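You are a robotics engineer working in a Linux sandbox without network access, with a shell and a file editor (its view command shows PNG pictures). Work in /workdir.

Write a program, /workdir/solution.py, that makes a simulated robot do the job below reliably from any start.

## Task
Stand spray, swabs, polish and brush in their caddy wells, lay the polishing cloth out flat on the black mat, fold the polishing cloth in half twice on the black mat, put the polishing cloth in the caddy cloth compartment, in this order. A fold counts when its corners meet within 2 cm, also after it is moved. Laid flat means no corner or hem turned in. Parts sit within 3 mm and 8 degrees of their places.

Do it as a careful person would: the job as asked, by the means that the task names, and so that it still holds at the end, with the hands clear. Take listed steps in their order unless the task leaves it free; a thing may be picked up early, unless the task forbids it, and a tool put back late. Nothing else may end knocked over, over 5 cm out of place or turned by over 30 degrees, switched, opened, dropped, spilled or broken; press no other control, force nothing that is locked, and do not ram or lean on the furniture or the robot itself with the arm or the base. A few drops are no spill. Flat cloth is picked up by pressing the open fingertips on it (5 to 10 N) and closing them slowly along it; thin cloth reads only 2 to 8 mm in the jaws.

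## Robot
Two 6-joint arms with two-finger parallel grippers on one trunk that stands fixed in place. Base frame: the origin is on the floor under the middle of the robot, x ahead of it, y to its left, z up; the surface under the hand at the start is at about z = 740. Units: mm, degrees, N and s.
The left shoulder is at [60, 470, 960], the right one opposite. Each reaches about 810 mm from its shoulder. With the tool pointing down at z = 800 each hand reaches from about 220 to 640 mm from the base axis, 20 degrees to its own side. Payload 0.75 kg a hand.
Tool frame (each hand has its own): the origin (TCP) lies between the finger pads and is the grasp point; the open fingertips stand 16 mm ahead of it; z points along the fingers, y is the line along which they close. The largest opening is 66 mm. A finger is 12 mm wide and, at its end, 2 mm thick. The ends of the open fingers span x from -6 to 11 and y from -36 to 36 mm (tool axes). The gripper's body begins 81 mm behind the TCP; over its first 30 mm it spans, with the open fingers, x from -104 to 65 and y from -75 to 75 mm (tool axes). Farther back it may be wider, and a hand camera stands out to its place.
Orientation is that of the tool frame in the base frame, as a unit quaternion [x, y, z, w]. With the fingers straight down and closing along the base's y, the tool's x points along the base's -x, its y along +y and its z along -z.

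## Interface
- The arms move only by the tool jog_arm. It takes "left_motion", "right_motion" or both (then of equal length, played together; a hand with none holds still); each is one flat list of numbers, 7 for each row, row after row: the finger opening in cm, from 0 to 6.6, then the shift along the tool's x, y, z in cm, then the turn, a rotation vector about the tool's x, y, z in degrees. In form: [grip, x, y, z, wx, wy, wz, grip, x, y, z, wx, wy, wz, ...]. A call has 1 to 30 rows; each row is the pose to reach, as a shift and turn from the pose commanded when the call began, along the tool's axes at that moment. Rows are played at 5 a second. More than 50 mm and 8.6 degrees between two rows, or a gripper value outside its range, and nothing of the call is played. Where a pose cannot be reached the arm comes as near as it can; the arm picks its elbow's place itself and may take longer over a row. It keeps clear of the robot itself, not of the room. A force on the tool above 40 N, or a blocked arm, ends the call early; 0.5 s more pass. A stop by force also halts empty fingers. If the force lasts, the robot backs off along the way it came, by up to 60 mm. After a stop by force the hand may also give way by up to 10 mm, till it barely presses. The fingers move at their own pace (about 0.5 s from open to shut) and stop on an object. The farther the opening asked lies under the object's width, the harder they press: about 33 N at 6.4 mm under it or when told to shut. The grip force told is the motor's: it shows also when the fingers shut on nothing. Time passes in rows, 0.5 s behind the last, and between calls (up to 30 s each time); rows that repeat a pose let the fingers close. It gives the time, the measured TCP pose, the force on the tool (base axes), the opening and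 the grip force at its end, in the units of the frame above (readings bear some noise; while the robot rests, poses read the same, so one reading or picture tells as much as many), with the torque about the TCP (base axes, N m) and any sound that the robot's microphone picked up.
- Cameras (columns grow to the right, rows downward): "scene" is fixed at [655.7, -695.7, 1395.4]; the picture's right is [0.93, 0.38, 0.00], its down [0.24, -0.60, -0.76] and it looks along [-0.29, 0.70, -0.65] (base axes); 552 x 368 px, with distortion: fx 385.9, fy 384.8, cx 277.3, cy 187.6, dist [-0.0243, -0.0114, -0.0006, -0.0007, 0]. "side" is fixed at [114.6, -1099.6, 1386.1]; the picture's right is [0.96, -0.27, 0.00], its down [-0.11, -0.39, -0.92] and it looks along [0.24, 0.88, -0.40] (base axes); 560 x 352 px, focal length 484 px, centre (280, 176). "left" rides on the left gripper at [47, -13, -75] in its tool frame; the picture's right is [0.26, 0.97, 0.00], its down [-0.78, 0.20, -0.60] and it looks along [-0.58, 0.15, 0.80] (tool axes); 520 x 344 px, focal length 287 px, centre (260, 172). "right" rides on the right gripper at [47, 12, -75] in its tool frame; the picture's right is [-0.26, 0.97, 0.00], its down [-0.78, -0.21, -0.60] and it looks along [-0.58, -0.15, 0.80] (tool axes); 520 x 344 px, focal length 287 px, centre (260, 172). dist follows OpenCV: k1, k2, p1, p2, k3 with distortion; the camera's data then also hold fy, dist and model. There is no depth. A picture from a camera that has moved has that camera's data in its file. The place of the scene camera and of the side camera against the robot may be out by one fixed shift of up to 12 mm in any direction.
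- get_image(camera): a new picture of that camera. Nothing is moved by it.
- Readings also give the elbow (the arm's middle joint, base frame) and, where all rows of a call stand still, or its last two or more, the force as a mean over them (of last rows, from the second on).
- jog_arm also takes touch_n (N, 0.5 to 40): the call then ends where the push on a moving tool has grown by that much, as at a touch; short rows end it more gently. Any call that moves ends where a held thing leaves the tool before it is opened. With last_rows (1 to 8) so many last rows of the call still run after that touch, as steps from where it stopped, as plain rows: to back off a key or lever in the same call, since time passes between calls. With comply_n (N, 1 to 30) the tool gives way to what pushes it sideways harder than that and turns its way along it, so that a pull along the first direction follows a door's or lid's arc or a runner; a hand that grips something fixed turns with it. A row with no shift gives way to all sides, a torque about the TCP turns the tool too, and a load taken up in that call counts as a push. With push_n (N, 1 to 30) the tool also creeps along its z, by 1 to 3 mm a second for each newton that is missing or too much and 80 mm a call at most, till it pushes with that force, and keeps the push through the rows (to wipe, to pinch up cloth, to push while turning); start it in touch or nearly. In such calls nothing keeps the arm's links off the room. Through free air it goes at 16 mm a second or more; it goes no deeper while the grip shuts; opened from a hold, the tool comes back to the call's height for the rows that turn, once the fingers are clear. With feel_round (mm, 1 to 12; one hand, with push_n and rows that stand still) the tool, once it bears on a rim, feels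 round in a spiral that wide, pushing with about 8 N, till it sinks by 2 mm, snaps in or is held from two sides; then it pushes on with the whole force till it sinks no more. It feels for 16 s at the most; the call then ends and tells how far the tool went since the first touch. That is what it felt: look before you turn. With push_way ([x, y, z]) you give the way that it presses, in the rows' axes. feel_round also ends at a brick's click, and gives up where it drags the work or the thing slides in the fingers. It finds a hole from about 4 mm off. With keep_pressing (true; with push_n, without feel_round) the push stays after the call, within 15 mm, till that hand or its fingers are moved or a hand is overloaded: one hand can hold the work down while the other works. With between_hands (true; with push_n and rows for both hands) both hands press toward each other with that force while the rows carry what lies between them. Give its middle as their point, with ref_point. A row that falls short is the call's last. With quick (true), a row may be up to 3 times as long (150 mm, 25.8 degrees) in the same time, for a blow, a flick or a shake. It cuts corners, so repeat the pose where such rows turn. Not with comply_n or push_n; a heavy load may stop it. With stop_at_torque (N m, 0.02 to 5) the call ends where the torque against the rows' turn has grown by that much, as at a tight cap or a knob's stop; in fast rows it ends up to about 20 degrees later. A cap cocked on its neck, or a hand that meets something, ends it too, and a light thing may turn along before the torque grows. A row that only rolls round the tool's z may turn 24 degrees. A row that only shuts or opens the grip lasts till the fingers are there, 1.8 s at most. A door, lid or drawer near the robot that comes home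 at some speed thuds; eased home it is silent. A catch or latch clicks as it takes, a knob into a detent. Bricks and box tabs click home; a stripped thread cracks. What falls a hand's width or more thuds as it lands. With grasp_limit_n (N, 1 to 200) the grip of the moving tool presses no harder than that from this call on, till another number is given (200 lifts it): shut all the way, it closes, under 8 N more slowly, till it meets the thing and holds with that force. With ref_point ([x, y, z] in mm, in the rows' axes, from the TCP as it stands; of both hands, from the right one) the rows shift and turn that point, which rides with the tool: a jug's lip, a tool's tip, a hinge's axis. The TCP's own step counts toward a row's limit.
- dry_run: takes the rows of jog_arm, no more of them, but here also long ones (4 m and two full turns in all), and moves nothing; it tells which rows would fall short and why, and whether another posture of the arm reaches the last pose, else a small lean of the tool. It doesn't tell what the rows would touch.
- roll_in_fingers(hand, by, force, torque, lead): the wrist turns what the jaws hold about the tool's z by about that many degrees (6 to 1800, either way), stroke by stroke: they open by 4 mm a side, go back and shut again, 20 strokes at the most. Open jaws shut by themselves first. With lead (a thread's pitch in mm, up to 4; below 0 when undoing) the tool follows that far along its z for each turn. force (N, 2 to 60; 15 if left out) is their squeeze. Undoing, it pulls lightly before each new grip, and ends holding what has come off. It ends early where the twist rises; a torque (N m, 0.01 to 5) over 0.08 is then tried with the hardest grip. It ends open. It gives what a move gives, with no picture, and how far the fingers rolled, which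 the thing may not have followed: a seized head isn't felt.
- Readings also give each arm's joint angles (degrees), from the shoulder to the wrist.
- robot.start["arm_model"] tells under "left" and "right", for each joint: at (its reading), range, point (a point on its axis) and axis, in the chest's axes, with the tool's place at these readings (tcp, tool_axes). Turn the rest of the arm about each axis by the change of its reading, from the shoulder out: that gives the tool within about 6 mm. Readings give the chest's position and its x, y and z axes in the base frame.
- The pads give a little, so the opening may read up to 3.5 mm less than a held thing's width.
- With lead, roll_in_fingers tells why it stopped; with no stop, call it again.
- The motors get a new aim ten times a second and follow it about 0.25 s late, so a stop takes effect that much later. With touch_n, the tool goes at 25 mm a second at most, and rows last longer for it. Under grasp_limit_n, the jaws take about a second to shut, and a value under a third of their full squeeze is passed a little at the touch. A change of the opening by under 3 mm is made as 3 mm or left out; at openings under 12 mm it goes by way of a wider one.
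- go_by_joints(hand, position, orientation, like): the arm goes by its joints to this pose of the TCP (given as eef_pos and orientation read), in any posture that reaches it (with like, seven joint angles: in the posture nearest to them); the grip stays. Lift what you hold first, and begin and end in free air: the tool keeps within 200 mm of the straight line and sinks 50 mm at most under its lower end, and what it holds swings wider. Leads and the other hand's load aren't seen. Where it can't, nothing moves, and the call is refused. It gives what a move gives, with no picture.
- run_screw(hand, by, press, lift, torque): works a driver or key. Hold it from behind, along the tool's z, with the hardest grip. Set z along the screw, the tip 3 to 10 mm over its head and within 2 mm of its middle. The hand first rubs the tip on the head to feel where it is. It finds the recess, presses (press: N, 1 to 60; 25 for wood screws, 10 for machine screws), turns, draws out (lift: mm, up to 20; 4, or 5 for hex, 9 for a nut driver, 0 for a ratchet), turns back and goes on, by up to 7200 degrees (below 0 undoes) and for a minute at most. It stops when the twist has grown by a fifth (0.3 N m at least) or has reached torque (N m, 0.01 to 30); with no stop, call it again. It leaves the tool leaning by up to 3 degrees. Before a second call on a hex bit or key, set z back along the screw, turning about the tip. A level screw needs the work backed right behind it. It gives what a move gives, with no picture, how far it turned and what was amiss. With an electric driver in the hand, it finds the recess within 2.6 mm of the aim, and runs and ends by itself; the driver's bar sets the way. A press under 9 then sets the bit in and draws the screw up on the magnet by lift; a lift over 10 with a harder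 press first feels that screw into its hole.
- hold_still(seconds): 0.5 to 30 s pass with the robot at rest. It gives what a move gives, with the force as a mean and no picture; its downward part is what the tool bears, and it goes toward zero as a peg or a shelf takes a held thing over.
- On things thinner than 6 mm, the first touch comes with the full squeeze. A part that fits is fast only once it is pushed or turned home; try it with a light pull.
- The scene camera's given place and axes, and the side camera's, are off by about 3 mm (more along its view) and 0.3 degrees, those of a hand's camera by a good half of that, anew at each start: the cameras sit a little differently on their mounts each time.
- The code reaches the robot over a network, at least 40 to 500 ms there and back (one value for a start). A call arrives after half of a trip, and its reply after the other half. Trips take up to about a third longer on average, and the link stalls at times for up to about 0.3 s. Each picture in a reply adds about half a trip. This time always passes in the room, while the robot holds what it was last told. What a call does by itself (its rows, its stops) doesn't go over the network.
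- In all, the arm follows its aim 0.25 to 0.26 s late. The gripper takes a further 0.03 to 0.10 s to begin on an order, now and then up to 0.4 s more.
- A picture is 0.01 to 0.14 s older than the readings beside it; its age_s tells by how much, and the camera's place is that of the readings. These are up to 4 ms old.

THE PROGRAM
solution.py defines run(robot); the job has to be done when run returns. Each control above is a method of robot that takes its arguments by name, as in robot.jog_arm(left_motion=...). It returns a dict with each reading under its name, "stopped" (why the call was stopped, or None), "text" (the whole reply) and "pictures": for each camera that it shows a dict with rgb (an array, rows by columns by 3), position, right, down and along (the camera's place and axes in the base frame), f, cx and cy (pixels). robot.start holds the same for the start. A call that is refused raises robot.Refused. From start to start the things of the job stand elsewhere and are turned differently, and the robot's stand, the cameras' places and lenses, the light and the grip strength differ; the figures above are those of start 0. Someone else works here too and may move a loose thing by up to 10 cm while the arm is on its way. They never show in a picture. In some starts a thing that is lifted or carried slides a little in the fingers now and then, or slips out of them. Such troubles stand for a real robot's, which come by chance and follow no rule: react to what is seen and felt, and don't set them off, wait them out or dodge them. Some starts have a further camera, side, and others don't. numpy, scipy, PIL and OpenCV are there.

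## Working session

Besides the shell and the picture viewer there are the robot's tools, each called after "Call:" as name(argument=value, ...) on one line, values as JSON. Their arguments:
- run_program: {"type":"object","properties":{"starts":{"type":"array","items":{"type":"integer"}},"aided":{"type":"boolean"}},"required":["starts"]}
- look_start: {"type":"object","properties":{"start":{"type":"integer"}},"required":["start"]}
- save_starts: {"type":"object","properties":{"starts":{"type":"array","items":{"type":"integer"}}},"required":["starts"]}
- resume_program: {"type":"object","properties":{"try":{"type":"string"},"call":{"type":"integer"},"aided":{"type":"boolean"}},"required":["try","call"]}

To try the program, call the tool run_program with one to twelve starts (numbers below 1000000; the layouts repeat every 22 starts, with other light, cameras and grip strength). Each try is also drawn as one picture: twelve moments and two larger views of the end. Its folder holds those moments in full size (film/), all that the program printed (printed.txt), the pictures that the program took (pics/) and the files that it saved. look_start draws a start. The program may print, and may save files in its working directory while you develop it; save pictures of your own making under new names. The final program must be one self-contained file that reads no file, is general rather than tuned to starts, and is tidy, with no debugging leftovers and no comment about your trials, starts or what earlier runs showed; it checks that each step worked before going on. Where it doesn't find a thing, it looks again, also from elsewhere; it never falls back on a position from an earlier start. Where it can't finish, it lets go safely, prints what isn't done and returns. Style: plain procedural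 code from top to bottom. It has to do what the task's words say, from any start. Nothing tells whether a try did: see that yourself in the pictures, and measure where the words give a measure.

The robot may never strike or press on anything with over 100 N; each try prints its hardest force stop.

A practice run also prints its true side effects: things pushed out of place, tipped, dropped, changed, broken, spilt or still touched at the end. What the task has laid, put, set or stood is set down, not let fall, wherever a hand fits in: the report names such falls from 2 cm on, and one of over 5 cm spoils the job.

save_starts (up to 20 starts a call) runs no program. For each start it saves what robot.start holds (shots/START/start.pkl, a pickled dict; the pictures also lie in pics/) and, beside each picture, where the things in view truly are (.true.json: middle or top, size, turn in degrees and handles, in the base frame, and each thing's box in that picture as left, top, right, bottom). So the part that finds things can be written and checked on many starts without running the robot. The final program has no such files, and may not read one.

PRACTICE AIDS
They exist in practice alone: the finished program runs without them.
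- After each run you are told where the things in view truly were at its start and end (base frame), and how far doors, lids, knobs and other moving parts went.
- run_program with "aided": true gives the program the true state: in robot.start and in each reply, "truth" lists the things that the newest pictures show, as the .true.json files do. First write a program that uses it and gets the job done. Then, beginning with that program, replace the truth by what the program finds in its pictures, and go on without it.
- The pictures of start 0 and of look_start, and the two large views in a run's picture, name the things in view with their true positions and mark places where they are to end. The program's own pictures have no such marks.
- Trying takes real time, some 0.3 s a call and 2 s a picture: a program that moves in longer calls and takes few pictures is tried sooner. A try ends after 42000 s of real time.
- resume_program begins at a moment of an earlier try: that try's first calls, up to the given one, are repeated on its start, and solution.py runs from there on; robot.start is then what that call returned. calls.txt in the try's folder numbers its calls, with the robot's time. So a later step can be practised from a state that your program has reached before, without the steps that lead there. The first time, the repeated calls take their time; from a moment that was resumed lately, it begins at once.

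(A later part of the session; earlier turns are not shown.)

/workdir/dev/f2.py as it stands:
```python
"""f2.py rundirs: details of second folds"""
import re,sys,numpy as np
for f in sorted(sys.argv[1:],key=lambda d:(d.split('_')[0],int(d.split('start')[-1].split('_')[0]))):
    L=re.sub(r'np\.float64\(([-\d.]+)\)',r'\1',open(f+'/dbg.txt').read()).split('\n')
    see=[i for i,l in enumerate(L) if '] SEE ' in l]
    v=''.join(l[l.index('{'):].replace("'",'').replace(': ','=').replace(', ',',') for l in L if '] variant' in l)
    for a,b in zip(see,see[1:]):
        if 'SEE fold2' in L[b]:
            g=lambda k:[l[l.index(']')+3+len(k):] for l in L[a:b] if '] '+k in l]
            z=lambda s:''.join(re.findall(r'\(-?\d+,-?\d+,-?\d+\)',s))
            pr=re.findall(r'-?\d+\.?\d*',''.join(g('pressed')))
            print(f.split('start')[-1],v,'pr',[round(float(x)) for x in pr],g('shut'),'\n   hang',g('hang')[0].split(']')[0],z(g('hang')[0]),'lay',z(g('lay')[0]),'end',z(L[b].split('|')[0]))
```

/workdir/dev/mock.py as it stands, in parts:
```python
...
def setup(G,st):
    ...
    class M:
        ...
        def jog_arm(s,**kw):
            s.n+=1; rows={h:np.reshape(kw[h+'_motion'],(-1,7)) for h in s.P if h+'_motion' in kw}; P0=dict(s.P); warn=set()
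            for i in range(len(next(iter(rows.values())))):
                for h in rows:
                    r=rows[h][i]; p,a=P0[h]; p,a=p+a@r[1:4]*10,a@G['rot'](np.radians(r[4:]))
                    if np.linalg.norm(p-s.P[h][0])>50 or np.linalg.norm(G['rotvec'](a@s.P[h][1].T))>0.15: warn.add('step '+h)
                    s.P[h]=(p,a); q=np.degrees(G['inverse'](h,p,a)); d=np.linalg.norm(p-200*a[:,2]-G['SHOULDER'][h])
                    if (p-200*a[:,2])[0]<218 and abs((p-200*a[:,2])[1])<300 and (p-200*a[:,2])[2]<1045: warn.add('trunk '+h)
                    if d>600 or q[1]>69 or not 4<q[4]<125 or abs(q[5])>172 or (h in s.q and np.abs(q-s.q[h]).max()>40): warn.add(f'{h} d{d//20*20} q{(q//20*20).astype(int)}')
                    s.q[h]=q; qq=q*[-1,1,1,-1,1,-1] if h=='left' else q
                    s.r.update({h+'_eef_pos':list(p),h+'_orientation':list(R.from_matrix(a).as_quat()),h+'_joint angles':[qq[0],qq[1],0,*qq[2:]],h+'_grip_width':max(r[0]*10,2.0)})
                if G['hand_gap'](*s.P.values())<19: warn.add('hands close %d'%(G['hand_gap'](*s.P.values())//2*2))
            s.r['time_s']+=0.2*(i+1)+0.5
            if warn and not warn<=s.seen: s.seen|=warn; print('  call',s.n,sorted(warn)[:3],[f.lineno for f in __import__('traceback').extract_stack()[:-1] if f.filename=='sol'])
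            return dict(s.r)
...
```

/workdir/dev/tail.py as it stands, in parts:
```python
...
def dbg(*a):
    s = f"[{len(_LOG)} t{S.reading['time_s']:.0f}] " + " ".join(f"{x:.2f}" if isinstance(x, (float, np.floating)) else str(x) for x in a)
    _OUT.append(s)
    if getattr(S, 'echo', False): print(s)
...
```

```bash
cd /workdir && sed -i 's/max(r\[0\]\*10,2.0)/max(r[0]*10,3.5)/' dev/mock.py && python3 dev/t_mock.py 23 25 33 39 2>&1 | cut -c1-220 | grep -v "draw\|pull\|laid 360" | head -40
```

```text
== 23
   laid 205 {'left': (array([467.,  88.]), array([-94.,   0.])), 'right': (array([ 448., -199.]), array([86.,  0.]))}
   laid 205 {'left': (array([363., -42.]), array([-34.,  24.])), 'right': (array([ 473., -117.]), array([-34.,   0.]))}
   stow True  route [ -69.3 -262.6  -60.   -40.    63.    29. ] [29.7 40.4  5.2]
   t 296 calls 182 cpu 5
== 25
   laid 205 {'left': (array([446., 124.]), array([-85.,   0.])), 'right': (array([ 471., -162.]), array([95.,  0.]))}
   laid 205 {'left': (array([363., -22.]), array([-24.,  24.])), 'right': (array([485., -77.]), array([-24.,   0.]))}
   stow True  route [ -69.8 -304.8  -70.   -40.    63.    29. ] [29.8 43.3  3.9]
   t 285 calls 179 cpu 4
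== 33
   laid 205 {'left': (array([442.,  75.]), array([-93.,   0.])), 'right': (array([ 426., -211.]), array([87.,  0.]))}
   laid 205 {'left': (array([339., -57.]), array([-33.,  24.])), 'right': (array([ 452., -129.]), array([-33.,   0.]))}
   stow True  route [ -69.4 -250.8  -60.   -40.    63.    29. ] [29.7 40.   5. ]
   t 285 calls 178 cpu 4
== 39
   laid 205 {'left': (array([445.,  48.]), array([-93.,   0.])), 'right': (array([ 430., -238.]), array([87.,  0.]))}
   laid 205 {'left': (array([343., -84.]), array([-32.,  24.])), 'right': (array([ 456., -155.]), array([-32.,   0.]))}
   stow True  route [ -69.5 -246.3  -60.   -40.    63.    29. ] [29.7 39.9  5. ]
   t 297 calls 184 cpu 5
```

Call:
run_program(starts=[23,25,26,28,29,30,32,33,35,37,39,40], aided=true)

```text
start 23: the program ran to its end; ended at 553 s after 378 calls; force stops 0; side effects: none; picture: runs/031_start23/film.png
truly, at the start (base frame, mm): spray bottle middle [348.0, 228.0, 791.0], turned -139.0 degrees; swab tube middle [366.0, 93.0, 781.0], turned 29.0 degrees; polish bottle middle [323.0, 313.0, 777.0], turned 102.0 degrees; lens brush middle [309.0, 403.0, 780.0], turned -59.0 degrees; polishing cloth middle [595.0, -124.0, 753.0], its own corners [[610.0, -9.0, 741.0], [605.0, -108.0, 741.0], [636.0, -265.0, 741.0], [472.0, -119.0, 741.0]], 35% lying open; black mat top [494.0, -73.0, 740.0], turned -94.0 degrees; caddy cloth compartment top [515.0, 232.0, 744.0], turned -94.0 degrees; disc care caddy middle [517.0, 272.0, 753.0], turned -94.0 degrees
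truly, at the end (base frame, mm): spray bottle middle [348.0, 228.0, 791.0], turned -139.0 degrees; swab tube middle [549.0, 369.0, 785.0], turned 76.0 degrees; polish bottle middle [323.0, 313.0, 777.0], turned 102.0 degrees; lens brush middle [309.0, 403.0, 780.0], turned -59.0 degrees; polishing cloth middle [430.0, -51.0, 747.0], its own corners [[417.0, -148.0, 742.0], [391.0, -139.0, 746.0], [392.0, -133.0, 744.0], [381.0, -144.0, 741.0]], 27% lying open; black mat top [494.0, -73.0, 740.0], turned -94.0 degrees; caddy cloth compartment top [515.0, 232.0, 744.0], turned -94.0 degrees; disc care caddy middle [517.0, 272.0, 753.0], turned -94.0 degrees

start 25: the program ran to its end; ended at 695 s after 411 calls; force stops 0; side effects: none; picture: runs/031_start25/film.png
truly, at the start (base frame, mm): spray bottle middle [476.0, 131.0, 791.0], turned -110.0 degrees; swab tube middle [308.0, 480.0, 781.0], turned 131.0 degrees; polish bottle middle [293.0, 324.0, 777.0], turned -52.0 degrees; lens brush middle [290.0, 372.0, 780.0], turned -68.0 degrees; polishing cloth middle [533.0, -57.0, 752.0], its own corners [[483.0, 46.0, 741.0], [538.0, -20.0, 741.0], [672.0, -137.0, 741.0], [425.0, -104.0, 743.0]], 38% lying open; black mat top [498.0, -31.0, 740.0], turned -85.0 degrees; caddy cloth compartment top [474.0, 273.0, 744.0], turned -85.0 degrees; disc care caddy middle [471.0, 312.0, 753.0], turned -85.0 degrees
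truly, at the end (base frame, mm): spray bottle middle [537.0, 417.0, 795.0], turned -68.0 degrees; swab tube middle [308.0, 480.0, 781.0], turned 131.0 degrees; polish bottle middle [293.0, 324.0, 777.0], turned -52.0 degrees; lens brush middle [290.0, 372.0, 780.0], turned -68.0 degrees; polishing cloth middle [490.0, 283.0, 749.0], its own corners [[449.0, 189.0, 746.0], [434.0, 205.0, 752.0], [421.0, 207.0, 747.0], [442.0, 193.0, 748.0]], 27% lying open; black mat top [498.0, -31.0, 740.0], turned -85.0 degrees; caddy cloth compartment top [474.0, 273.0, 744.0], turned -85.0 degrees; disc care caddy middle [471.0, 312.0, 753.0], turned -85.0 degrees

start 26: the program ran to its end; ended at 764 s after 525 calls; force stops 0; side effects: none; picture: runs/031_start26/film.png
truly, at the start (base frame, mm): spray bottle middle [294.0, 294.0, 791.0], turned 152.0 degrees; swab tube middle [308.0, 6.0, 781.0], turned 15.0 degrees; polish bottle middle [260.0, 459.0, 777.0], turned 154.0 degrees; lens brush middle [265.0, 347.0, 780.0], turned -115.0 degrees; polishing cloth middle [503.0, -26.0, 754.0], its own corners [[482.0, 83.0, 741.0], [496.0, -14.0, 742.0], [603.0, -148.0, 741.0], [393.0, -39.0, 743.0]], 34% lying open; black mat top [486.0, -12.0, 740.0], turned -83.0 degrees; caddy cloth compartment top [449.0, 292.0, 744.0], turned -83.0 degrees; disc care caddy middle [444.0, 331.0, 753.0], turned -83.0 degrees
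truly, at the end (base frame, mm): spray bottle middle [294.0, 294.0, 791.0], turned 152.0 degrees; swab tube middle [456.0, 433.0, 785.0], turned 84.0 degrees; polish bottle middle [260.0, 459.0, 777.0], turned 154.0 degrees; lens brush middle [265.0, 347.0, 780.0], turned -115.0 degrees; polishing cloth middle [471.0, -36.0, 742.0], its own corners [[308.0, 94.0, 746.0], [348.0, -200.0, 742.0], [634.0, -161.0, 741.0], [597.0, 122.0, 741.0]], 97% lying open; black mat top [486.0, -12.0, 740.0], turned -83.0 degrees; caddy cloth compartment top [449.0, 292.0, 744.0], turned -83.0 degrees; disc care caddy middle [444.0, 331.0, 753.0], turned -83.0 degrees
)
<run_path>.Unfinished: the cloth is not folded and stowed

start 28: the program ran to its end; ended at 671 s after 489 calls; force stops 0; side effects: none; picture: runs/031_start28/film.png
truly, at the start (base frame, mm): spray bottle middle [367.0, 272.0, 791.0], turned 123.0 degrees; swab tube middle [382.0, -24.0, 781.0], turned 102.0 degrees; polish bottle middle [323.0, 417.0, 777.0], turned 171.0 degrees; lens brush middle [326.0, 362.0, 780.0], turned -81.0 degrees; polishing cloth middle [568.0, -113.0, 754.0], its own corners [[542.0, -11.0, 741.0], [581.0, -83.0, 741.0], [677.0, -224.0, 741.0], [455.0, -142.0, 741.0]], 35% lying open; black mat top [498.0, -100.0, 740.0], turned -94.0 degrees; caddy cloth compartment top [517.0, 205.0, 744.0], turned -94.0 degrees; disc care caddy middle [519.0, 244.0, 753.0], turned -94.0 degrees
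truly, at the end (base frame, mm): spray bottle middle [367.0, 272.0, 791.0], turned 123.0 degrees; swab tube middle [549.0, 342.0, 785.0], turned 155.0 degrees; polish bottle middle [323.0, 417.0, 777.0], turned 171.0 degrees; lens brush middle [326.0, 362.0, 780.0], turned -81.0 degrees; polishing cloth middle [432.0, -66.0, 744.0], its own corners [[412.0, -156.0, 741.0], [388.0, -154.0, 751.0], [391.0, -156.0, 745.0], [385.0, -161.0, 744.0]], 26% lying open; black mat top [498.0, -100.0, 740.0], turned -94.0 degrees; caddy cloth compartment top [517.0, 205.0, 744.0], turned -94.0 degrees; disc care caddy middle [519.0, 244.0, 753.0], turned -94.0 degrees
)
<run_path>.Unfinished: the cloth is not folded and stowed

start 29: the program ran to its end; ended at 587 s after 421 calls; force stops 0; side effects: none; picture: runs/031_start29/film.png
truly, at the start (base frame, mm): spray bottle middle [363.0, 90.0, 791.0], turned 99.0 degrees; swab tube middle [296.0, 154.0, 781.0], turned -126.0 degrees; polish bottle middle [328.0, 336.0, 777.0], turned 17.0 degrees; lens brush middle [328.0, 419.0, 780.0], turned -91.0 degrees; polishing cloth middle [528.0, -193.0, 753.0], its own corners [[525.0, -74.0, 741.0], [539.0, -170.0, 741.0], [633.0, -315.0, 741.0], [415.0, -202.0, 741.0]], 34% lying open; black mat top [487.0, -75.0, 740.0], turned -92.0 degrees; caddy cloth compartment top [498.0, 230.0, 744.0], turned -92.0 degrees; disc care caddy middle [500.0, 270.0, 753.0], turned -92.0 degrees
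truly, at the end (base frame, mm): spray bottle middle [577.0, 366.0, 795.0], turned 147.0 degrees; swab tube middle [528.0, 369.0, 785.0], turned -75.0 degrees; polish bottle middle [328.0, 336.0, 777.0], turned 17.0 degrees; lens brush middle [328.0, 419.0, 780.0], turned -91.0 degrees; polishing cloth middle [524.0, 236.0, 749.0], its own corners [[474.0, 151.0, 747.0], [458.0, 162.0, 753.0], [457.0, 162.0, 748.0], [451.0, 166.0, 745.0]], 26% lying open; black mat top [487.0, -75.0, 740.0], turned -92.0 degrees; caddy cloth compartment top [499.0, 230.0, 744.0], turned -92.0 degrees; disc care caddy middle [500.0, 270.0, 753.0], turned -92.0 degrees

start 30: the program ran to its end; ended at 918 s after 551 calls; force stops 0; side effects: none; picture: runs/031_start30/film.png
truly, at the start (base frame, mm): spray bottle middle [331.0, 79.0, 791.0], turned 134.0 degrees; swab tube middle [369.0, 365.0, 781.0], turned -70.0 degrees; polish bottle middle [374.0, 301.0, 777.0], turned 165.0 degrees; lens brush middle [312.0, 407.0, 780.0], turned -84.0 degrees; polishing cloth middle [509.0, -42.0, 755.0], its own corners [[483.0, 60.0, 743.0], [514.0, -13.0, 741.0], [611.0, -158.0, 741.0], [397.0, -59.0, 743.0]], 33% lying open; black mat top [491.0, -1.0, 740.0], turned -93.0 degrees; caddy cloth compartment top [509.0, 304.0, 744.0], turned -93.0 degrees; disc care caddy middle [512.0, 344.0, 753.0], turned -93.0 degrees
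truly, at the end (base frame, mm): spray bottle middle [592.0, 438.0, 795.0], turned -172.0 degrees; swab tube middle [369.0, 365.0, 781.0], turned -70.0 degrees; polish bottle middle [374.0, 301.0, 777.0], turned 165.0 degrees; lens brush middle [312.0, 407.0, 780.0], turned -84.0 degrees; polishing cloth middle [411.0, -27.0, 743.0], its own corners [[524.0, 132.0, 741.0], [551.0, -161.0, 741.0], [286.0, -188.0, 741.0], [259.0, 109.0, 741.0]], 92% lying open; black mat top [491.0, -1.0, 740.0], turned -93.0 degrees; caddy cloth compartment top [509.0, 304.0, 744.0], turned -93.0 degrees; disc care caddy middle [512.0, 344.0, 753.0], turned -93.0 degrees
)
<run_path>.Unfinished: the cloth is not folded and stowed

start 32: the program ran to its end; ended at 610 s after 452 calls; force stops 0; side effects: none; picture: runs/031_start32/film.png
truly, at the start (base frame, mm): spray bottle middle [405.0, 45.0, 791.0], turned -75.0 degrees; swab tube middle [369.0, -42.0, 781.0], turned -133.0 degrees; polish bottle middle [325.0, 430.0, 777.0], turned -161.0 degrees; lens brush middle [437.0, 420.0, 780.0], turned -86.0 degrees; polishing cloth middle [497.0, -122.0, 755.0], its own corners [[472.0, -15.0, 741.0], [507.0, -93.0, 741.0], [601.0, -238.0, 741.0], [385.0, -130.0, 741.0]], 34% lying open; black mat top [438.0, -108.0, 740.0], turned -96.0 degrees; caddy cloth compartment top [471.0, 196.0, 744.0], turned -96.0 degrees; disc care caddy middle [475.0, 235.0, 753.0], turned -96.0 degrees
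truly, at the end (base frame, mm): spray bottle middle [557.0, 328.0, 795.0], turned -19.0 degrees; swab tube middle [508.0, 333.0, 785.0], turned -84.0 degrees; polish bottle middle [325.0, 430.0, 777.0], turned -161.0 degrees; lens brush middle [437.0, 420.0, 780.0], turned -86.0 degrees; polishing cloth middle [388.0, -69.0, 744.0], its own corners [[339.0, -149.0, 741.0], [369.0, -172.0, 742.0], [362.0, -165.0, 741.0], [321.0, -143.0, 741.0]], 29% lying open; black mat top [438.0, -108.0, 740.0], turned -96.0 degrees; caddy cloth compartment top [470.0, 196.0, 744.0], turned -96.0 degrees; disc care caddy middle [474.0, 235.0, 753.0], turned -96.0 degrees

start 33: the program ran to its end; ended at 640 s after 363 calls; force stops 0; side effects: none; picture: runs/031_start33/film.png
truly, at the start (base frame, mm): spray bottle middle [332.0, 174.0, 791.0], turned 32.0 degrees; swab tube middle [333.0, 430.0, 781.0], turned -113.0 degrees; polish bottle middle [333.0, 301.0, 777.0], turned -166.0 degrees; lens brush middle [298.0, 376.0, 780.0], turned -84.0 degrees; polishing cloth middle [520.0, -191.0, 753.0], its own corners [[526.0, -79.0, 741.0], [533.0, -176.0, 741.0], [574.0, -352.0, 741.0], [392.0, -190.0, 741.0]], 37% lying open; black mat top [471.0, -85.0, 740.0], turned -93.0 degrees; caddy cloth compartment top [489.0, 220.0, 744.0], turned -93.0 degrees; disc care caddy middle [491.0, 260.0, 753.0], turned -93.0 degrees
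truly, at the end (base frame, mm): spray bottle middle [332.0, 174.0, 791.0], turned 32.0 degrees; swab tube middle [333.0, 430.0, 781.0], turned -113.0 degrees; polish bottle middle [333.0, 301.0, 777.0], turned -166.0 degrees; lens brush middle [298.0, 376.0, 780.0], turned -84.0 degrees; polishing cloth middle [496.0, 226.0, 749.0], its own corners [[436.0, 126.0, 746.0], [430.0, 177.0, 752.0], [430.0, 178.0, 748.0], [425.0, 136.0, 745.0]], 29% lying open; black mat top [471.0, -85.0, 740.0], turned -93.0 degrees; caddy cloth compartment top [489.0, 220.0, 744.0], turned -93.0 degrees; disc care caddy middle [491.0, 260.0, 753.0], turned -93.0 degrees

start 35: the program ran to its end; ended at 610 s after 362 calls; force stops 0; side effects: none; picture: runs/031_start35/film.png
truly, at the start (base frame, mm): spray bottle middle [346.0, 42.0, 791.0], turned -160.0 degrees; swab tube middle [274.0, 399.0, 781.0], turned 40.0 degrees; polish bottle middle [273.0, 318.0, 777.0], turned -141.0 degrees; lens brush middle [314.0, 243.0, 780.0], turned -124.0 degrees; polishing cloth middle [583.0, -101.0, 754.0], its own corners [[564.0, 12.0, 741.0], [594.0, -72.0, 741.0], [689.0, -222.0, 741.0], [468.0, -111.0, 741.0]], 36% lying open; black mat top [480.0, -78.0, 740.0], turned -90.0 degrees; caddy cloth compartment top [482.0, 227.0, 744.0], turned -90.0 degrees; disc care caddy middle [482.0, 267.0, 753.0], turned -90.0 degrees
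truly, at the end (base frame, mm): spray bottle middle [557.0, 365.0, 795.0], turned -104.0 degrees; swab tube middle [274.0, 399.0, 781.0], turned 40.0 degrees; polish bottle middle [273.0, 318.0, 777.0], turned -141.0 degrees; lens brush middle [314.0, 243.0, 780.0], turned -124.0 degrees; polishing cloth middle [390.0, -57.0, 748.0], its own corners [[385.0, -155.0, 741.0], [385.0, -155.0, 743.0], [315.0, -132.0, 742.0], [360.0, -83.0, 741.0]], 29% lying open; black mat top [480.0, -78.0, 740.0], turned -90.0 degrees; caddy cloth compartment top [482.0, 227.0, 744.0], turned -90.0 degrees; disc care caddy middle [482.0, 266.0, 753.0], turned -90.0 degrees

start 37: the program ran to its end; ended at 642 s after 452 calls; force stops 0; side effects: none; picture: runs/031_start37/film.png
truly, at the start (base frame, mm): spray bottle middle [325.0, 218.0, 791.0], turned 66.0 degrees; swab tube middle [335.0, 2.0, 781.0], turned 157.0 degrees; polish bottle middle [280.0, 367.0, 777.0], turned -107.0 degrees; lens brush middle [316.0, 268.0, 780.0], turned -74.0 degrees; polishing cloth middle [505.0, -55.0, 755.0], its own corners [[452.0, 45.0, 741.0], [514.0, -38.0, 741.0], [636.0, -148.0, 741.0], [403.0, -117.0, 741.0]], 33% lying open; black mat top [483.0, -83.0, 740.0], turned -90.0 degrees; caddy cloth compartment top [485.0, 222.0, 744.0], turned -90.0 degrees; disc care caddy middle [485.0, 262.0, 753.0], turned -90.0 degrees
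truly, at the end (base frame, mm): spray bottle middle [325.0, 218.0, 791.0], turned 66.0 degrees; swab tube middle [509.0, 361.0, 785.0], turned -145.0 degrees; polish bottle middle [280.0, 367.0, 777.0], turned -107.0 degrees; lens brush middle [316.0, 268.0, 780.0], turned -74.0 degrees; polishing cloth middle [503.0, 225.0, 752.0], its own corners [[434.0, 158.0, 745.0], [446.0, 152.0, 755.0], [444.0, 153.0, 749.0], [435.0, 142.0, 747.0]], 25% lying open; black mat top [483.0, -83.0, 740.0], turned -90.0 degrees; caddy cloth compartment top [485.0, 222.0, 744.0], turned -90.0 degrees; disc care caddy middle [485.0, 262.0, 753.0], turned -90.0 degrees

start 39: the program ran to its end; ended at 540 s after 384 calls; force stops 0; side effects: none; picture: runs/031_start39/film.png
truly, at the start (base frame, mm): spray bottle middle [335.0, 394.0, 791.0], turned -92.0 degrees; swab tube middle [291.0, 144.0, 781.0], turned 20.0 degrees; polish bottle middle [377.0, 21.0, 777.0], turned -98.0 degrees; lens brush middle [301.0, 232.0, 780.0], turned -96.0 degrees; polishing cloth middle [498.0, -131.0, 754.0], its own corners [[500.0, -20.0, 741.0], [517.0, -117.0, 741.0], [577.0, -278.0, 741.0], [370.0, -124.0, 741.0]], 38% lying open; black mat top [475.0, -112.0, 740.0], turned -93.0 degrees; caddy cloth compartment top [493.0, 193.0, 744.0], turned -93.0 degrees; disc care caddy middle [496.0, 232.0, 753.0], turned -93.0 degrees
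truly, at the end (base frame, mm): spray bottle middle [335.0, 394.0, 791.0], turned -92.0 degrees; swab tube middle [291.0, 144.0, 781.0], turned 20.0 degrees; polish bottle middle [479.0, 333.0, 781.0], turned -47.0 degrees; lens brush middle [301.0, 232.0, 780.0], turned -96.0 degrees; polishing cloth middle [407.0, -79.0, 745.0], its own corners [[394.0, -180.0, 742.0], [374.0, -165.0, 753.0], [373.0, -160.0, 743.0], [355.0, -175.0, 741.0]], 29% lying open; black mat top [475.0, -112.0, 740.0], turned -93.0 degrees; caddy cloth compartment top [494.0, 193.0, 744.0], turned -93.0 degrees; disc care caddy middle [496.0, 232.0, 753.0], turned -93.0 degrees

start 40: the program ran to its end; ended at 613 s after 380 calls; force stops 0; side effects: none; picture: runs/031_start40/film.png
truly, at the start (base frame, mm): spray bottle middle [337.0, 455.0, 791.0], turned 153.0 degrees; swab tube middle [315.0, 227.0, 781.0], turned 14.0 degrees; polish bottle middle [321.0, -3.0, 777.0], turned -7.0 degrees; lens brush middle [319.0, 308.0, 780.0], turned -78.0 degrees; polishing cloth middle [571.0, -34.0, 754.0], its own corners [[547.0, 79.0, 741.0], [579.0, -8.0, 741.0], [673.0, -156.0, 741.0], [459.0, -45.0, 744.0]], 36% lying open; black mat top [486.0, -63.0, 740.0], turned -90.0 degrees; caddy cloth compartment top [488.0, 243.0, 744.0], turned -90.0 degrees; disc care caddy middle [488.0, 282.0, 753.0], turned -90.0 degrees
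truly, at the end (base frame, mm): spray bottle middle [337.0, 455.0, 791.0], turned 153.0 degrees; swab tube middle [315.0, 227.0, 781.0], turned 14.0 degrees; polish bottle middle [466.0, 382.0, 781.0], turned 54.0 degrees; lens brush middle [319.0, 308.0, 780.0], turned -78.0 degrees; polishing cloth middle [408.0, -67.0, 746.0], its own corners [[392.0, -165.0, 741.0], [393.0, -171.0, 743.0], [329.0, -120.0, 741.0], [353.0, -88.0, 741.0]], 29% lying open; black mat top [486.0, -63.0, 740.0], turned -90.0 degrees; caddy cloth compartment top [488.0, 243.0, 744.0], turned -90.0 degrees; disc care caddy middle [488.0, 282.0, 753.0], turned -90.0 degrees
```

```bash
cd /workdir && python3 dev/sum.py runs/031_* | sed -E 's/\([-0-9,]+\)//g' | cut -c1-170; python3 dev/f2.py runs/031_* | cut -c1-260
```

```text
== 031_start23 {two=58.0,lead=5} real 1381 
 90 - s0.35 193x284 S136,250,220,119 d67,20,32,4 h46 o0.35 D176,160,99,219,257,133 top40 | shut [2.6];
 128 pull s0.69 294x294 S281,107,262,291 d9,49,4,27 h11 o0.67 D277,210,133,295,309,314 top47 | LOSTl; shut [2.2,2.2];
 178 spread s0.97 300x299 S274,290,282,297 d13,8,5,6 h5 o0.95 D281,273,289,296,411,395 top12 |
 216 draw s0.99 303x302 S288,286,291,295 d10,3,4,4 h3 o0.98 D290,286,287,296,415,405 top8 |
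 256 iron s0.97 298x310 S289,295,294,291 d3,1,2,1 h4 o0.97 D294,285,295,293,403,422 top8 | shut [3.0,3.0];
 300 fold1 s0.51 154x305 S143,299,145,294 d0,9,5,2 h5 o0.51 D6,7,296,298,293,301 top11  | thick [2.6,8.9]; shut [2.6,8.9];
 332 miss s0.50 155x298 S148,294,141,288 d2,3,8,3 h5 o0.50 D9,5,284,292,284,293 top15 | shut [4.1,3.7];
 378 fold2 s0.27 165x163 S133,142,158,143 d8,1,24,11 h7 o0.27 D36,6,27,15,29,12 top37  |
== 031_start25 {two=58.0,lead=5} real 1637 
 93 - s0.37 195x274 S153,271,190,135 d25,11,18,4 h42 o0.38 D160,177,85,249,263,140 top45 | shut [2.5];
 132 pull s0.53 240x282 S129,194,228,287 d34,1,19,21 h24 o0.52 D184,185,83,291,256,223 top40 | shut [2.5,2.2];
 181 spread s0.96 295x301 S275,287,280,297 d10,8,3,4 h3 o0.95 D280,273,288,296,411,393 top12 |
 210 draw s0.99 302x301 S287,286,294,294 d11,5,2,4 h3 o0.98 D292,288,286,295,417,404 top8 |
 241 iron s0.97 307x299 S289,293,294,291 d4,2,1,1 h4 o0.97 D292,288,296,291,403,422 top8 |
 282 iron s0.99 301x301 S296,293,293,297 d2,2,2,1 h3 o0.98 D294,294,296,298,423,413 top8 | shut [1.6,1.9];
 326 fold1 s0.51 152x305 S142,298,146,302 d4,5,4,2 h2 o0.52 D4,6,296,298,301,292 top12  | shut [3.4,3.4];
 373 fold2 s0.27 160x160 S144,136,153,144 d7,5,20,6 h1 o0.27 D9,12,20,23,32,11 top30  | shut [2.2];
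 411 stow s0.28 164x168 S140,167,140,134 d12,4,25,7 h7 o0.27 D8,14,22,25,33,14 top32  |
== 031_start26 {two=35.0,lead=5} real 1819 <run_path>.Unfinished: the cloth is not folded and stowed
 90 - s0.33 176x269 S134,268,177,130 d12,11,11,3 h35 o0.34 D151,171,98,236,260,105 top53 | LOSTr; shut [2.0];
 130 pull s0.51 255x275 S107,204,244,287 d12,5,25,31 h27 o0.50 D213,158,102,290,259,218 top49 | shut [2.5,2.4];
 180 spread s0.96 295x299 S270,291,283,295 d10,7,3,7 h7 o0.95 D281,267,289,296,408,394 top13 |
 209 draw s0.98 302x302 S287,284,290,294 d10,4,3,6 h7 o0.97 D289,285,283,295,414,401 top10 |
 240 iron s0.99 306x301 S290,296,295,295 d4,2,1,0 h8 o0.98 D294,287,296,295,408,421 top7 |
 280 iron s0.99 305x299 S295,295,295,295 d1,1,1,1 h7 o1.00 D294,293,295,296,423,410 top8 | shut [1.9,1.8];
 324 fold1 s0.51 151x305 S143,299,145,300 d3,4,4,1 h1 o0.52 D5,7,296,296,301,291 top12  | shut [2.0,2.3];
 356 miss s0.47 158x284 S134,281,136,275 d5,3,10,7 h9 o0.47 D9,29,244,279,272,252 top22 | LOSTl; shut [3.0,1.8];
 408 turn s0.48 190x296 S189,291,118,245 d7,17,9,1 h26 o0.48 D18,120,257,291,273,273 top23 | shut [2.3,3.0];
 458 spread s0.63 221x299 S205,295,140,294 d19,11,8,11 h6 o0.63 D69,176,279,295,250,346 top25 | shut [2.7,2.3];
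 509 turn s0.90 271x303 S256,296,257,295 d4,8,6,6 h4 o0.89 D259,256,295,296,395,389 top23 |
== 031_start28 {two=58.0,lead=3} real 1820 <run_path>.Unfinished: the cloth is not folded and stowed
 93 - s0.34 193x267 S128,232,206,139 d84,15,16,0 h49 o0.35 D157,170,81,236,252,139 top46 | shut [2.4];
 131 pull s0.55 257x284 S270,72,234,283 d34,6,7,34 h26 o0.54 D212,179,80,287,245,247 top38 | shut [2.8,2.8];
 180 spread s0.96 297x300 S274,290,285,294 d13,3,3,5 h5 o0.96 D283,272,288,294,408,397 top16 |
 219 draw s0.98 301x299 S287,284,291,295 d7,3,3,5 h5 o0.99 D293,285,285,296,416,403 top11 |
 250 iron s0.97 297x311 S290,296,294,292 d4,1,1,0 h5 o0.96 D292,287,296,293,404,422 top9 | shut [2.2,0.0];
 282 fold1 s0.96 294x301 S279,298,282,295 d8,0,1,3 h8 o0.96 D282,276,297,297,403,412 top13 | shut [2.4,2.4];
 326 fold1 s0.51 153x308 S122,304,148,294 d12,12,4,4 h1 o0.51 D10,13,295,297,287,305 top17  | thick [3.0,10.8]; shut [3.0,10.8];
 358 miss s0.50 154x303 S129,293,146,285 d12,13,5,3 h5 o0.50 D11,13,289,292,282,299 top17 | thick [7.4,5.4]; shut [7.4,5.4];
 391 miss s0.49 156x300 S130,291,148,281 d12,13,5,2 h8 o0.50 D7,10,290,292,286,296 top17 | thick [3.2,10.6]; shut [3.2,10.6];
 424 miss s0.49 156x299 S129,293,147,280 d11,11,5,2 h9 o0.50 D7,9,288,293,286,295 top18 | thick [3.2,10.2]; shut [3.2,10.2];
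 457 miss s0.49 154x300 S130,295,147,284 d11,8,5,3 h7 o0.50 D7,9,290,295,288,296 top18 | shut [3.0,4.0];
== 031_start29 {two=58.0,lead=3} real 1434 
 126 - s0.32 184x267 S139,263,193,141 d16,7,4,6 h40 o0.34 D168,172,97,245,264,128 top56 | shut [2.5];
 164 pull s0.59 257x289 S150,202,253,288 d9,4,11,25 h24 o0.58 D221,201,104,292,287,255 top40 | shut [2.2,2.5];
 214 spread s0.95 293x301 S277,285,282,297 d7,5,4,4 h4 o0.94 D281,274,285,297,411,392 top14 |
 253 draw s0.99 301x301 S288,287,291,296 d7,3,4,3 h3 o0.98 D291,288,287,296,415,406 top8 |
 294 iron s0.98 298x309 S293,295,296,292 d2,0,2,1 h3 o0.95 D293,290,295,293,406,421 top7 | shut [1.4,1.8];
 338 fold1 s0.50 150x304 S144,299,134,298 d3,3,5,8 h1 o0.50 D4,5,296,297,293,299 top14  | shut [3.2,3.6];
 384 fold2 s0.27 160x153 S149,145,153,145 d7,4,5,2 h1 o0.27 D27,5,18,12,18,13 top19  | shut [2.9];
 421 stow s0.27 161x161 S143,142,155,140 d10,2,19,8 h7 o0.26 D27,5,20,7,20,11 top28  |
== 031_start30 {two=35.0,lead=3} real 2203 <run_path>.Unfinished: the cloth is not folded and stowed
 83 - s0.33 184x274 S124,232,200,141 d66,11,35,174 h41 o0.33 D146,174,79,235,252,125 top48 | shut [2.7];
 122 pull s0.55 248x291 S124,212,237,290 d18,1,10,25 h17 o0.54 D202,205,78,293,268,237 top38 | shut [2.4,2.2];
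 172 spread s0.93 290x302 S273,292,261,296 d13,9,3,4 h3 o0.92 D261,273,293,296,411,383 top22 |
 210 draw s0.99 303x301 S285,285,292,295 d8,6,3,4 h5 o0.98 D290,285,286,296,414,405 top10 |
 251 iron s0.98 301x303 S290,294,293,293 d3,3,1,1 h3 o0.98 D293,287,296,293,407,420 top8 | shut [2.4,2.2];
 294 fold1 s0.51 152x306 S143,300,143,297 d2,6,5,1 h4 o0.51 D6,5,297,298,293,302 top11  | shut [1.9,1.6];
 345 turn s0.92 292x302 S261,265,288,292 d5,3,17,8 h9 o0.91 D288,261,269,293,392,393 top18 | shut [2.4,2.4];
 391 turn s0.91 276x302 S257,298,273,287 d4,6,1,8 h3 o0.90 D244,236,286,296,377,378 top13 |
 419 draw s0.90 280x298 S264,287,268,289 d5,3,1,8 h9 o0.90 D243,243,287,285,377,373 top15 | shut [2.7,2.7];
 465 turn s0.78 238x305 S212,299,234,295 d5,4,0,5 h6 o0.77 D176,162,290,297,348,330 top21 | shut [2.4,2.2];
 514 spread s0.79 240x303 S217,294,235,299 d2,6,5,4 h3 o0.79 D212,193,295,297,359,358 top24 | shut [1.6,2.2];
== 031_start32 {two=58.0,lead=5} real 1375 
 185 - s0.34 179x269 S132,267,180,149 d23,7,48,10 h55 o0.34 D144,172,85,241,257,127 top49 | shut [2.7];
 223 pull s0.53 251x280 S88,231,229,287 d32,5,37,22 h13 o0.52 D188,191,80,289,248,240 top44 | shut [2.7,2.0];
 284 spread s0.93 290x303 S276,290,257,296 d16,8,4,2 h3 o0.92 D256,276,289,295,411,378 top23 |
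 323 draw s0.99 301x302 S291,280,292,296 d8,8,1,4 h6 o0.98 D292,289,281,296,415,403 top10 |
 363 iron s0.97 306x300 S288,294,292,291 d3,4,0,1 h5 o0.96 D291,287,295,292,403,421 top8 | shut [2.0,2.0]; OOR;
 406 fold1 s0.51 152x303 S142,298,146,299 d1,4,5,2 h3 o0.51 D3,9,296,296,295,298 top13  | shut [3.5,5.9];
 452 fold2 s0.29 170x182 S138,176,133,146 d6,9,45,1 h8 o0.29 D18,9,37,46,28,56 top18  |
== 031_start33 {two=58.0,lead=5} real 1595 
 36 - s0.36 197x290 S143,258,218,115 d16,20,30,25 h41 o0.37 D174,180,97,243,277,141 top44 | shut [2.7];
 74 pull s0.64 280x292 S158,216,251,293 d15,1,38,16 h24 o0.64 D237,203,107,295,288,273 top39 | shut [2.4,1.7];
 124 spread s0.96 296x300 S274,287,283,297 d9,5,4,7 h2 o0.96 D282,271,287,296,410,393 top13 |
 162 draw s0.99 304x301 S289,285,292,293 d10,3,3,6 h4 o0.98 D289,287,286,294,416,401 top9 |
 203 iron s0.97 297x310 S290,295,294,292 d2,1,1,1 h4 o0.96 D293,286,295,292,403,421 top6 | shut [2.2,1.7];
 247 fold1 s0.50 153x303 S142,299,148,294 d1,6,4,3 h4 o0.51 D3,7,296,297,295,299 top12  | thick [3.4,8.7]; shut [3.4,8.7];
 279 miss s0.49 157x299 S147,295,145,275 d3,6,10,1 h14 o0.49 D5,5,291,294,291,295 top16 | shut [3.6,4.2];
 325 fold2 s0.27 156x166 S138,156,153,142 d9,9,9,3 h2 o0.27 D20,6,23,13,22,15 top25  | shut [2.0];
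 363 stow s0.29 158x190 S120,183,153,139 d7,39,13,7 h16 o0.29 D14,4,51,42,52,41 top34  |
== 031_start35 {two=35.0,lead=5} real 1454 
 90 - s0.35 187x270 S136,268,187,141 d24,11,17,3 h51 o0.36 D156,177,89,247,265,131 top45 | shut [2.7];
 128 pull s0.65 287x292 S302,76,254,290 d9,25,9,30 h25 o0.64 D266,224,95,292,294,295 top45 | shut [3.8,2.5];
 178 spread s0.96 295x300 S275,287,279,294 d11,8,3,7 h4 o0.95 D280,276,287,295,410,393 top13 |
 207 draw s0.99 302x300 S286,286,291,294 d9,4,3,6 h4 o0.99 D291,288,287,295,415,405 top7 |
 238 iron s0.97 296x308 S288,292,288,291 d4,3,1,2 h4 o0.97 D291,288,296,292,403,422 top7 | shut [2.2,2.2];
 283 fold1 s0.49 152x302 S139,298,145,294 d1,7,4,3 h6 o0.50 D3,3,296,298,295,298 top12  | shut [3.1,2.2];
 315 miss s0.49 157x300 S130,290,141,297 d2,4,5,14 h11 o0.50 D8,34,253,292,284,260 top31 | shut [4.1,3.2];
 362 fold2 s0.28 192x159 S143,150,142,145 d5,4,59,5 h20 o0.29 D76,73,2,66,73,76 top35  |
== 031_start37 {two=58.0,lead=3} real 1779 
 89 - s0.32 191x275 S132,271,197,125 d13,12,13,48 h40 o0.33 D169,164,103,235,266,136 top52 | shut [4.4];
 127 pull s0.44 222x271 S84,223,195,285 d30,5,3,20 h27 o0.43 D156,155,106,290,253,210 top46 | shut [4.1,3.0];
 177 spread s0.96 292x301 S275,287,283,295 d8,6,3,3 h4 o0.96 D282,273,288,296,410,395 top13 |
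 216 draw s0.98 300x302 S288,284,291,297 d8,4,1,5 h4 o0.97 D290,288,286,295,416,403 top8 |
 257 iron s0.98 298x307 S290,296,294,293 d4,1,1,0 h3 o0.98 D294,289,296,293,407,421 top7 | shut [4.1,2.6];
 302 fold1 s0.51 153x310 S144,290,149,299 d7,4,10,2 h4 o0.52 D26,10,295,294,302,286 top20  | thick [3.7,8.5]; shut [3.7,8.5];
 335 miss s0.50 155x301 S140,291,152,288 d5,8,8,2 h5 o0.51 D21,13,286,292,298,280 top21 | thick [3.7,7.8]; shut [3.7,7.8];
 368 miss s0.50 152x298 S140,289,149,288 d6,5,6,3 h4 o0.50 D19,13,280,289,292,277 top21 | shut [3.7,3.7];
 414 fold2 s0.24 153x152 S141,130,150,136 d10,1,12,4 h4 o0.25 D20,7,33,14,30,19 top28  | shut [6.3];
 452 stow s0.25 161x154 S130,149,153,140 d11,1,6,5 h7 o0.25 D16,6,16,14,11,16 top28  |
== 031_start39 {two=58.0,lead=3} real 1467 
 91 - s0.37 205x283 S145,279,203,143 d14,11,24,5 h52 o0.38 D166,171,98,258,269,147 top44 | shut [2.1];
 129 pull s0.60 261x288 S149,201,241,290 d26,7,13,20 h21 o0.59 D204,202,98,293,272,257 top37 | shut [2.1,2.1];
 180 spread s0.96 293x302 S273,286,283,297 d12,5,4,3 h5 o0.95 D280,270,286,295,406,393 top12 |
 219 draw s0.99 301x301 S284,282,293,297 d10,4,4,3 h7 o0.96 D294,281,283,294,412,402 top11 |
 260 iron s0.98 298x310 S285,297,295,292 d5,1,1,0 h4 o0.96 D293,282,295,291,400,420 top9 | shut [2.1,1.8];
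 304 fold1 s0.50 154x303 S142,297,147,296 d2,7,5,3 h7 o0.51 D2,12,297,296,295,298 top13  | LOSTr; thick [3.0,7.8]; shut [3.0,7.8];
 338 miss s0.49 155x301 S146,291,143,284 d2,4,13,2 h10 o0.50 D9,11,288,295,288,295 top15 | shut [3.6,3.3];
 384 fold2 s0.29 174x169 S130,146,171,145 d5,19,26,5 h10 o0.29 D39,11,27,23,29,24 top23  |
== 031_start40 {two=35.0,lead=3} real 1399 
 91 - s0.35 184x275 S130,273,184,140 d21,15,24,2 h42 o0.36 D152,175,92,241,266,125 top46 | shut [2.7];
 128 pull s0.59 292x262 S289,273,85,245 d29,18,39,5 h21 o0.58 D230,197,92,292,266,270 top44 | shut [4.2,3.4];
 178 spread s0.94 287x301 S261,292,273,293 d12,9,3,9 h3 o0.93 D271,260,292,291,399,389 top19 |
 217 draw s0.98 300x303 S284,284,289,294 d10,6,4,4 h8 o0.97 D289,285,286,293,408,406 top10 |
 257 iron s0.98 300x306 S288,295,295,290 d5,3,1,1 h4 o0.97 D293,287,295,289,402,421 top9 | shut [2.3,2.3];
 301 fold1 s0.50 149x307 S143,298,133,300 d1,4,4,10 h3 o0.51 D15,9,295,295,289,301 top18  | shut [3.4,2.7];
 333 miss s0.50 156x304 S146,279,138,294 d6,2,15,13 h5 o0.50 D24,7,276,291,273,294 top21 | shut [3.0,3.8];
 380 fold2 s0.30 187x180 S150,165,137,141 d3,24,39,5 h18 o0.29 D86,81,6,40,77,92 top29  |
23 {two=58.0,lead=5} pr [0, -5, -4, 0, 1, -5] ['[4.1, 3.7]'] 
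   hang [4.1, 3.3 (-9,21,43)(14,-4,43)(8,-10,39)(-14,-7,14) lay (-16,15,2)(1,-2,6)(-2,-9,4)(18,-4,1) end (-17,15,2)(3,-4,6)(0,-9,4)(14,-3,1)
25 {two=58.0,lead=5} pr [2, -2, -3, 1, 1, -4] ['[3.4, 3.4]'] 
   hang [3.4, 3.4 (-17,9,40)(18,3,43)(13,-14,27)(-15,2,37) lay (-13,10,1)(5,-3,5)(14,-11,1)(-6,5,3) end (-12,10,1)(3,-4,5)(13,-10,1)(-5,4,3)
29 {two=58.0,lead=3} pr [3, -4, -4, 0, 0, -2] ['[3.2, 3.6]'] 
   hang [3.2, 3.6 (-11,6,37)(18,4,40)(8,-1,35)(-15,-9,23) lay (-14,2,2)(2,5,6)(3,2,1)(9,-10,1) end (-15,5,3)(3,3,6)(3,2,1)(9,-9,1)
32 {two=58.0,lead=5} pr [3, -3, -3, -1, -1, -1] ['[3.5, 5.9]'] 
   hang [3.5, 3.1 (-6,-6,26)(14,21,57)(7,11,51)(-15,-25,15) lay (5,-11,1)(-13,22,2)(-11,13,1)(19,-23,1) end (5,-11,1)(-14,22,2)(-10,12,1)(20,-23,1)
33 {two=58.0,lead=5} pr [0, -1, -3, 0, 0, -4] ['[3.6, 4.2]'] 
   hang [3.4, 4.2 (-9,14,42)(14,-8,42)(9,-11,39)(-15,4,26) lay (-11,9,2)(1,-6,9)(2,-7,4)(8,3,1) end (-11,10,2)(2,-7,10)(2,-7,4)(8,4,1)
35 {two=35.0,lead=5} pr [2, -1, -4, 0, 1, -3] ['[4.1, 3.2]'] 
   hang [4.1, 2.7 (0,26,28)(29,25,33)(8,-22,1)(-37,-29,1) lay (-10,33,2)(-6,31,2)(39,-23,7)(-23,-41,1) end (-8,33,1)(-8,33,3)(40,-23,2)(-24,-42,1)
37 {two=58.0,lead=3} pr [3, -4, -4, 0, 1, -3] ['[3.7, 3.7]'] 
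   hang [3.7, 3.7 (-4,-20,28)(14,9,57)(2,8,42)(-11,3,30) lay (3,-21,1)(-7,11,6)(-4,9,1)(8,1,2) end (4,-20,1)(-8,11,6)(-3,9,1)(8,0,2)
39 {two=58.0,lead=3} pr [3, -6, -5, -1, 2, -4] ['[3.6, 3.3]'] 
   hang [3.3, 3.3 (-8,25,43)(18,-5,46)(4,-13,42)(-14,-6,14) lay (-15,19,2)(-2,-5,13)(-2,-11,3)(19,-3,1) end (-14,17,2)(-2,-5,13)(-3,-10,3)(19,-3,1)
40 {two=35.0,lead=3} pr [3, 0, -3, 2, 1, -2] ['[3.0, 3.8]'] 
   hang [3.0, 2.3 (3,30,28)(43,26,48)(-17,-25,5)(-29,-31,1) lay (-10,35,1)(-16,43,3)(30,-28,1)(-4,-50,1) end (-12,36,1)(-11,42,3)(29,-29,1)(-6,-50,1)
```

```bash
cd /workdir
python3 - <<'E'
import re,glob,numpy as np
for d in sorted(glob.glob('runs/03[01]_*')):
    for l in open(d+'/dbg.txt'):
        if 'SEE fold1' in l and '(' in l.split('|')[0]:
            c=np.array(re.findall(r'\((-?\d+),(-?\d+),(-?\d+)\)',l.split('|')[0]),int); print(d[5:],'L',c[3]-c[0],'R',c[2]-c[1],c[:,1],c[:,2])
E
```

```text
030_start1 L [-1  0 -1] R [-5 -1 -2] [ 149 -148 -149  149] [2 5 3 1]
030_start10 L [-5  3 -2] R [-5  3 -1] [ 147 -150 -147  150] [3 2 1 1]
030_start11 L [-2  1 -1] R [-1 -2 -1] [ 148 -147 -149  149] [2 7 6 1]
030_start13 L [-1  0 -1] R [-7  0 -3] [ 148 -148 -148  148] [2 5 2 1]
030_start17 L [-2 -3 -1] R [-2 -5 -5] [ 150 -146 -151  147] [2 6 1 1]
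030_start2 L [-2  3 -2] R [-4  0 -3] [ 147 -149 -149  150] [3 4 1 1]
030_start3 L [-1 -2 -1] R [-2 -6 -2] [ 150 -146 -152  148] [2 4 2 1]
030_start4 L [-5  4  0] R [-3  2 -3] [ 147 -150 -148  151] [1 4 1 1]
030_start6 L [ 8  0 -2] R [-8  2 -4] [ 148 -149 -147  148] [4 7 3 2]
030_start7 L [-1 -7 -1] R [-3 -9 -4] [ 152 -144 -153  145] [2 5 1 1]
030_start8 L [-6  3  0] R [-4  1 -1] [ 147 -149 -148  150] [1 2 1 1]
030_start9 L [-6 -4  0] R [-6 -6 -9] [ 150 -145 -151  146] [ 1 10  1  1]
031_start23 L [-3  5  0] R [-5  3 -2] [ 146 -150 -147  151] [1 3 1 1]
031_start25 L [-3 -3 -1] R [-2 -5 -4] [ 150 -146 -151  147] [2 5 1 1]
031_start26 L [-3 -4 -1] R [-5 -5 -4] [ 150 -146 -151  146] [2 5 1 1]
031_start28 L [ 2 10 -4] R [11  7 -3] [ 143 -152 -145  153] [6 4 1 2]
031_start29 L [-2  3 -1] R [-5  3 -1] [ 147 -150 -147  150] [2 2 1 1]
031_start30 L [-4  4 -1] R [-3  4 -1] [ 147 -151 -147  151] [2 2 1 1]
031_start32 L [-3  2 -1] R [-10   2  -1] [ 147 -149 -147  149] [3 2 1 2]
031_start33 L [-2  3  0] R [-7  1 -3] [ 147 -149 -148  150] [2 4 1 2]
031_start35 L [-2  3  0] R [-2  1 -2] [ 147 -149 -148  150] [2 3 1 2]
031_start37 L [25 -8  4] R [-4 -8 -5] [ 151 -143 -151  143] [2 6 1 6]
031_start39 L [-2  1 -1] R [-10   1  -7] [ 148 -149 -148  149] [2 8 1 1]
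031_start40 L [-14   6  -1] R [-5  6 -4] [ 145 -151 -145  151] [2 5 1 1]
```

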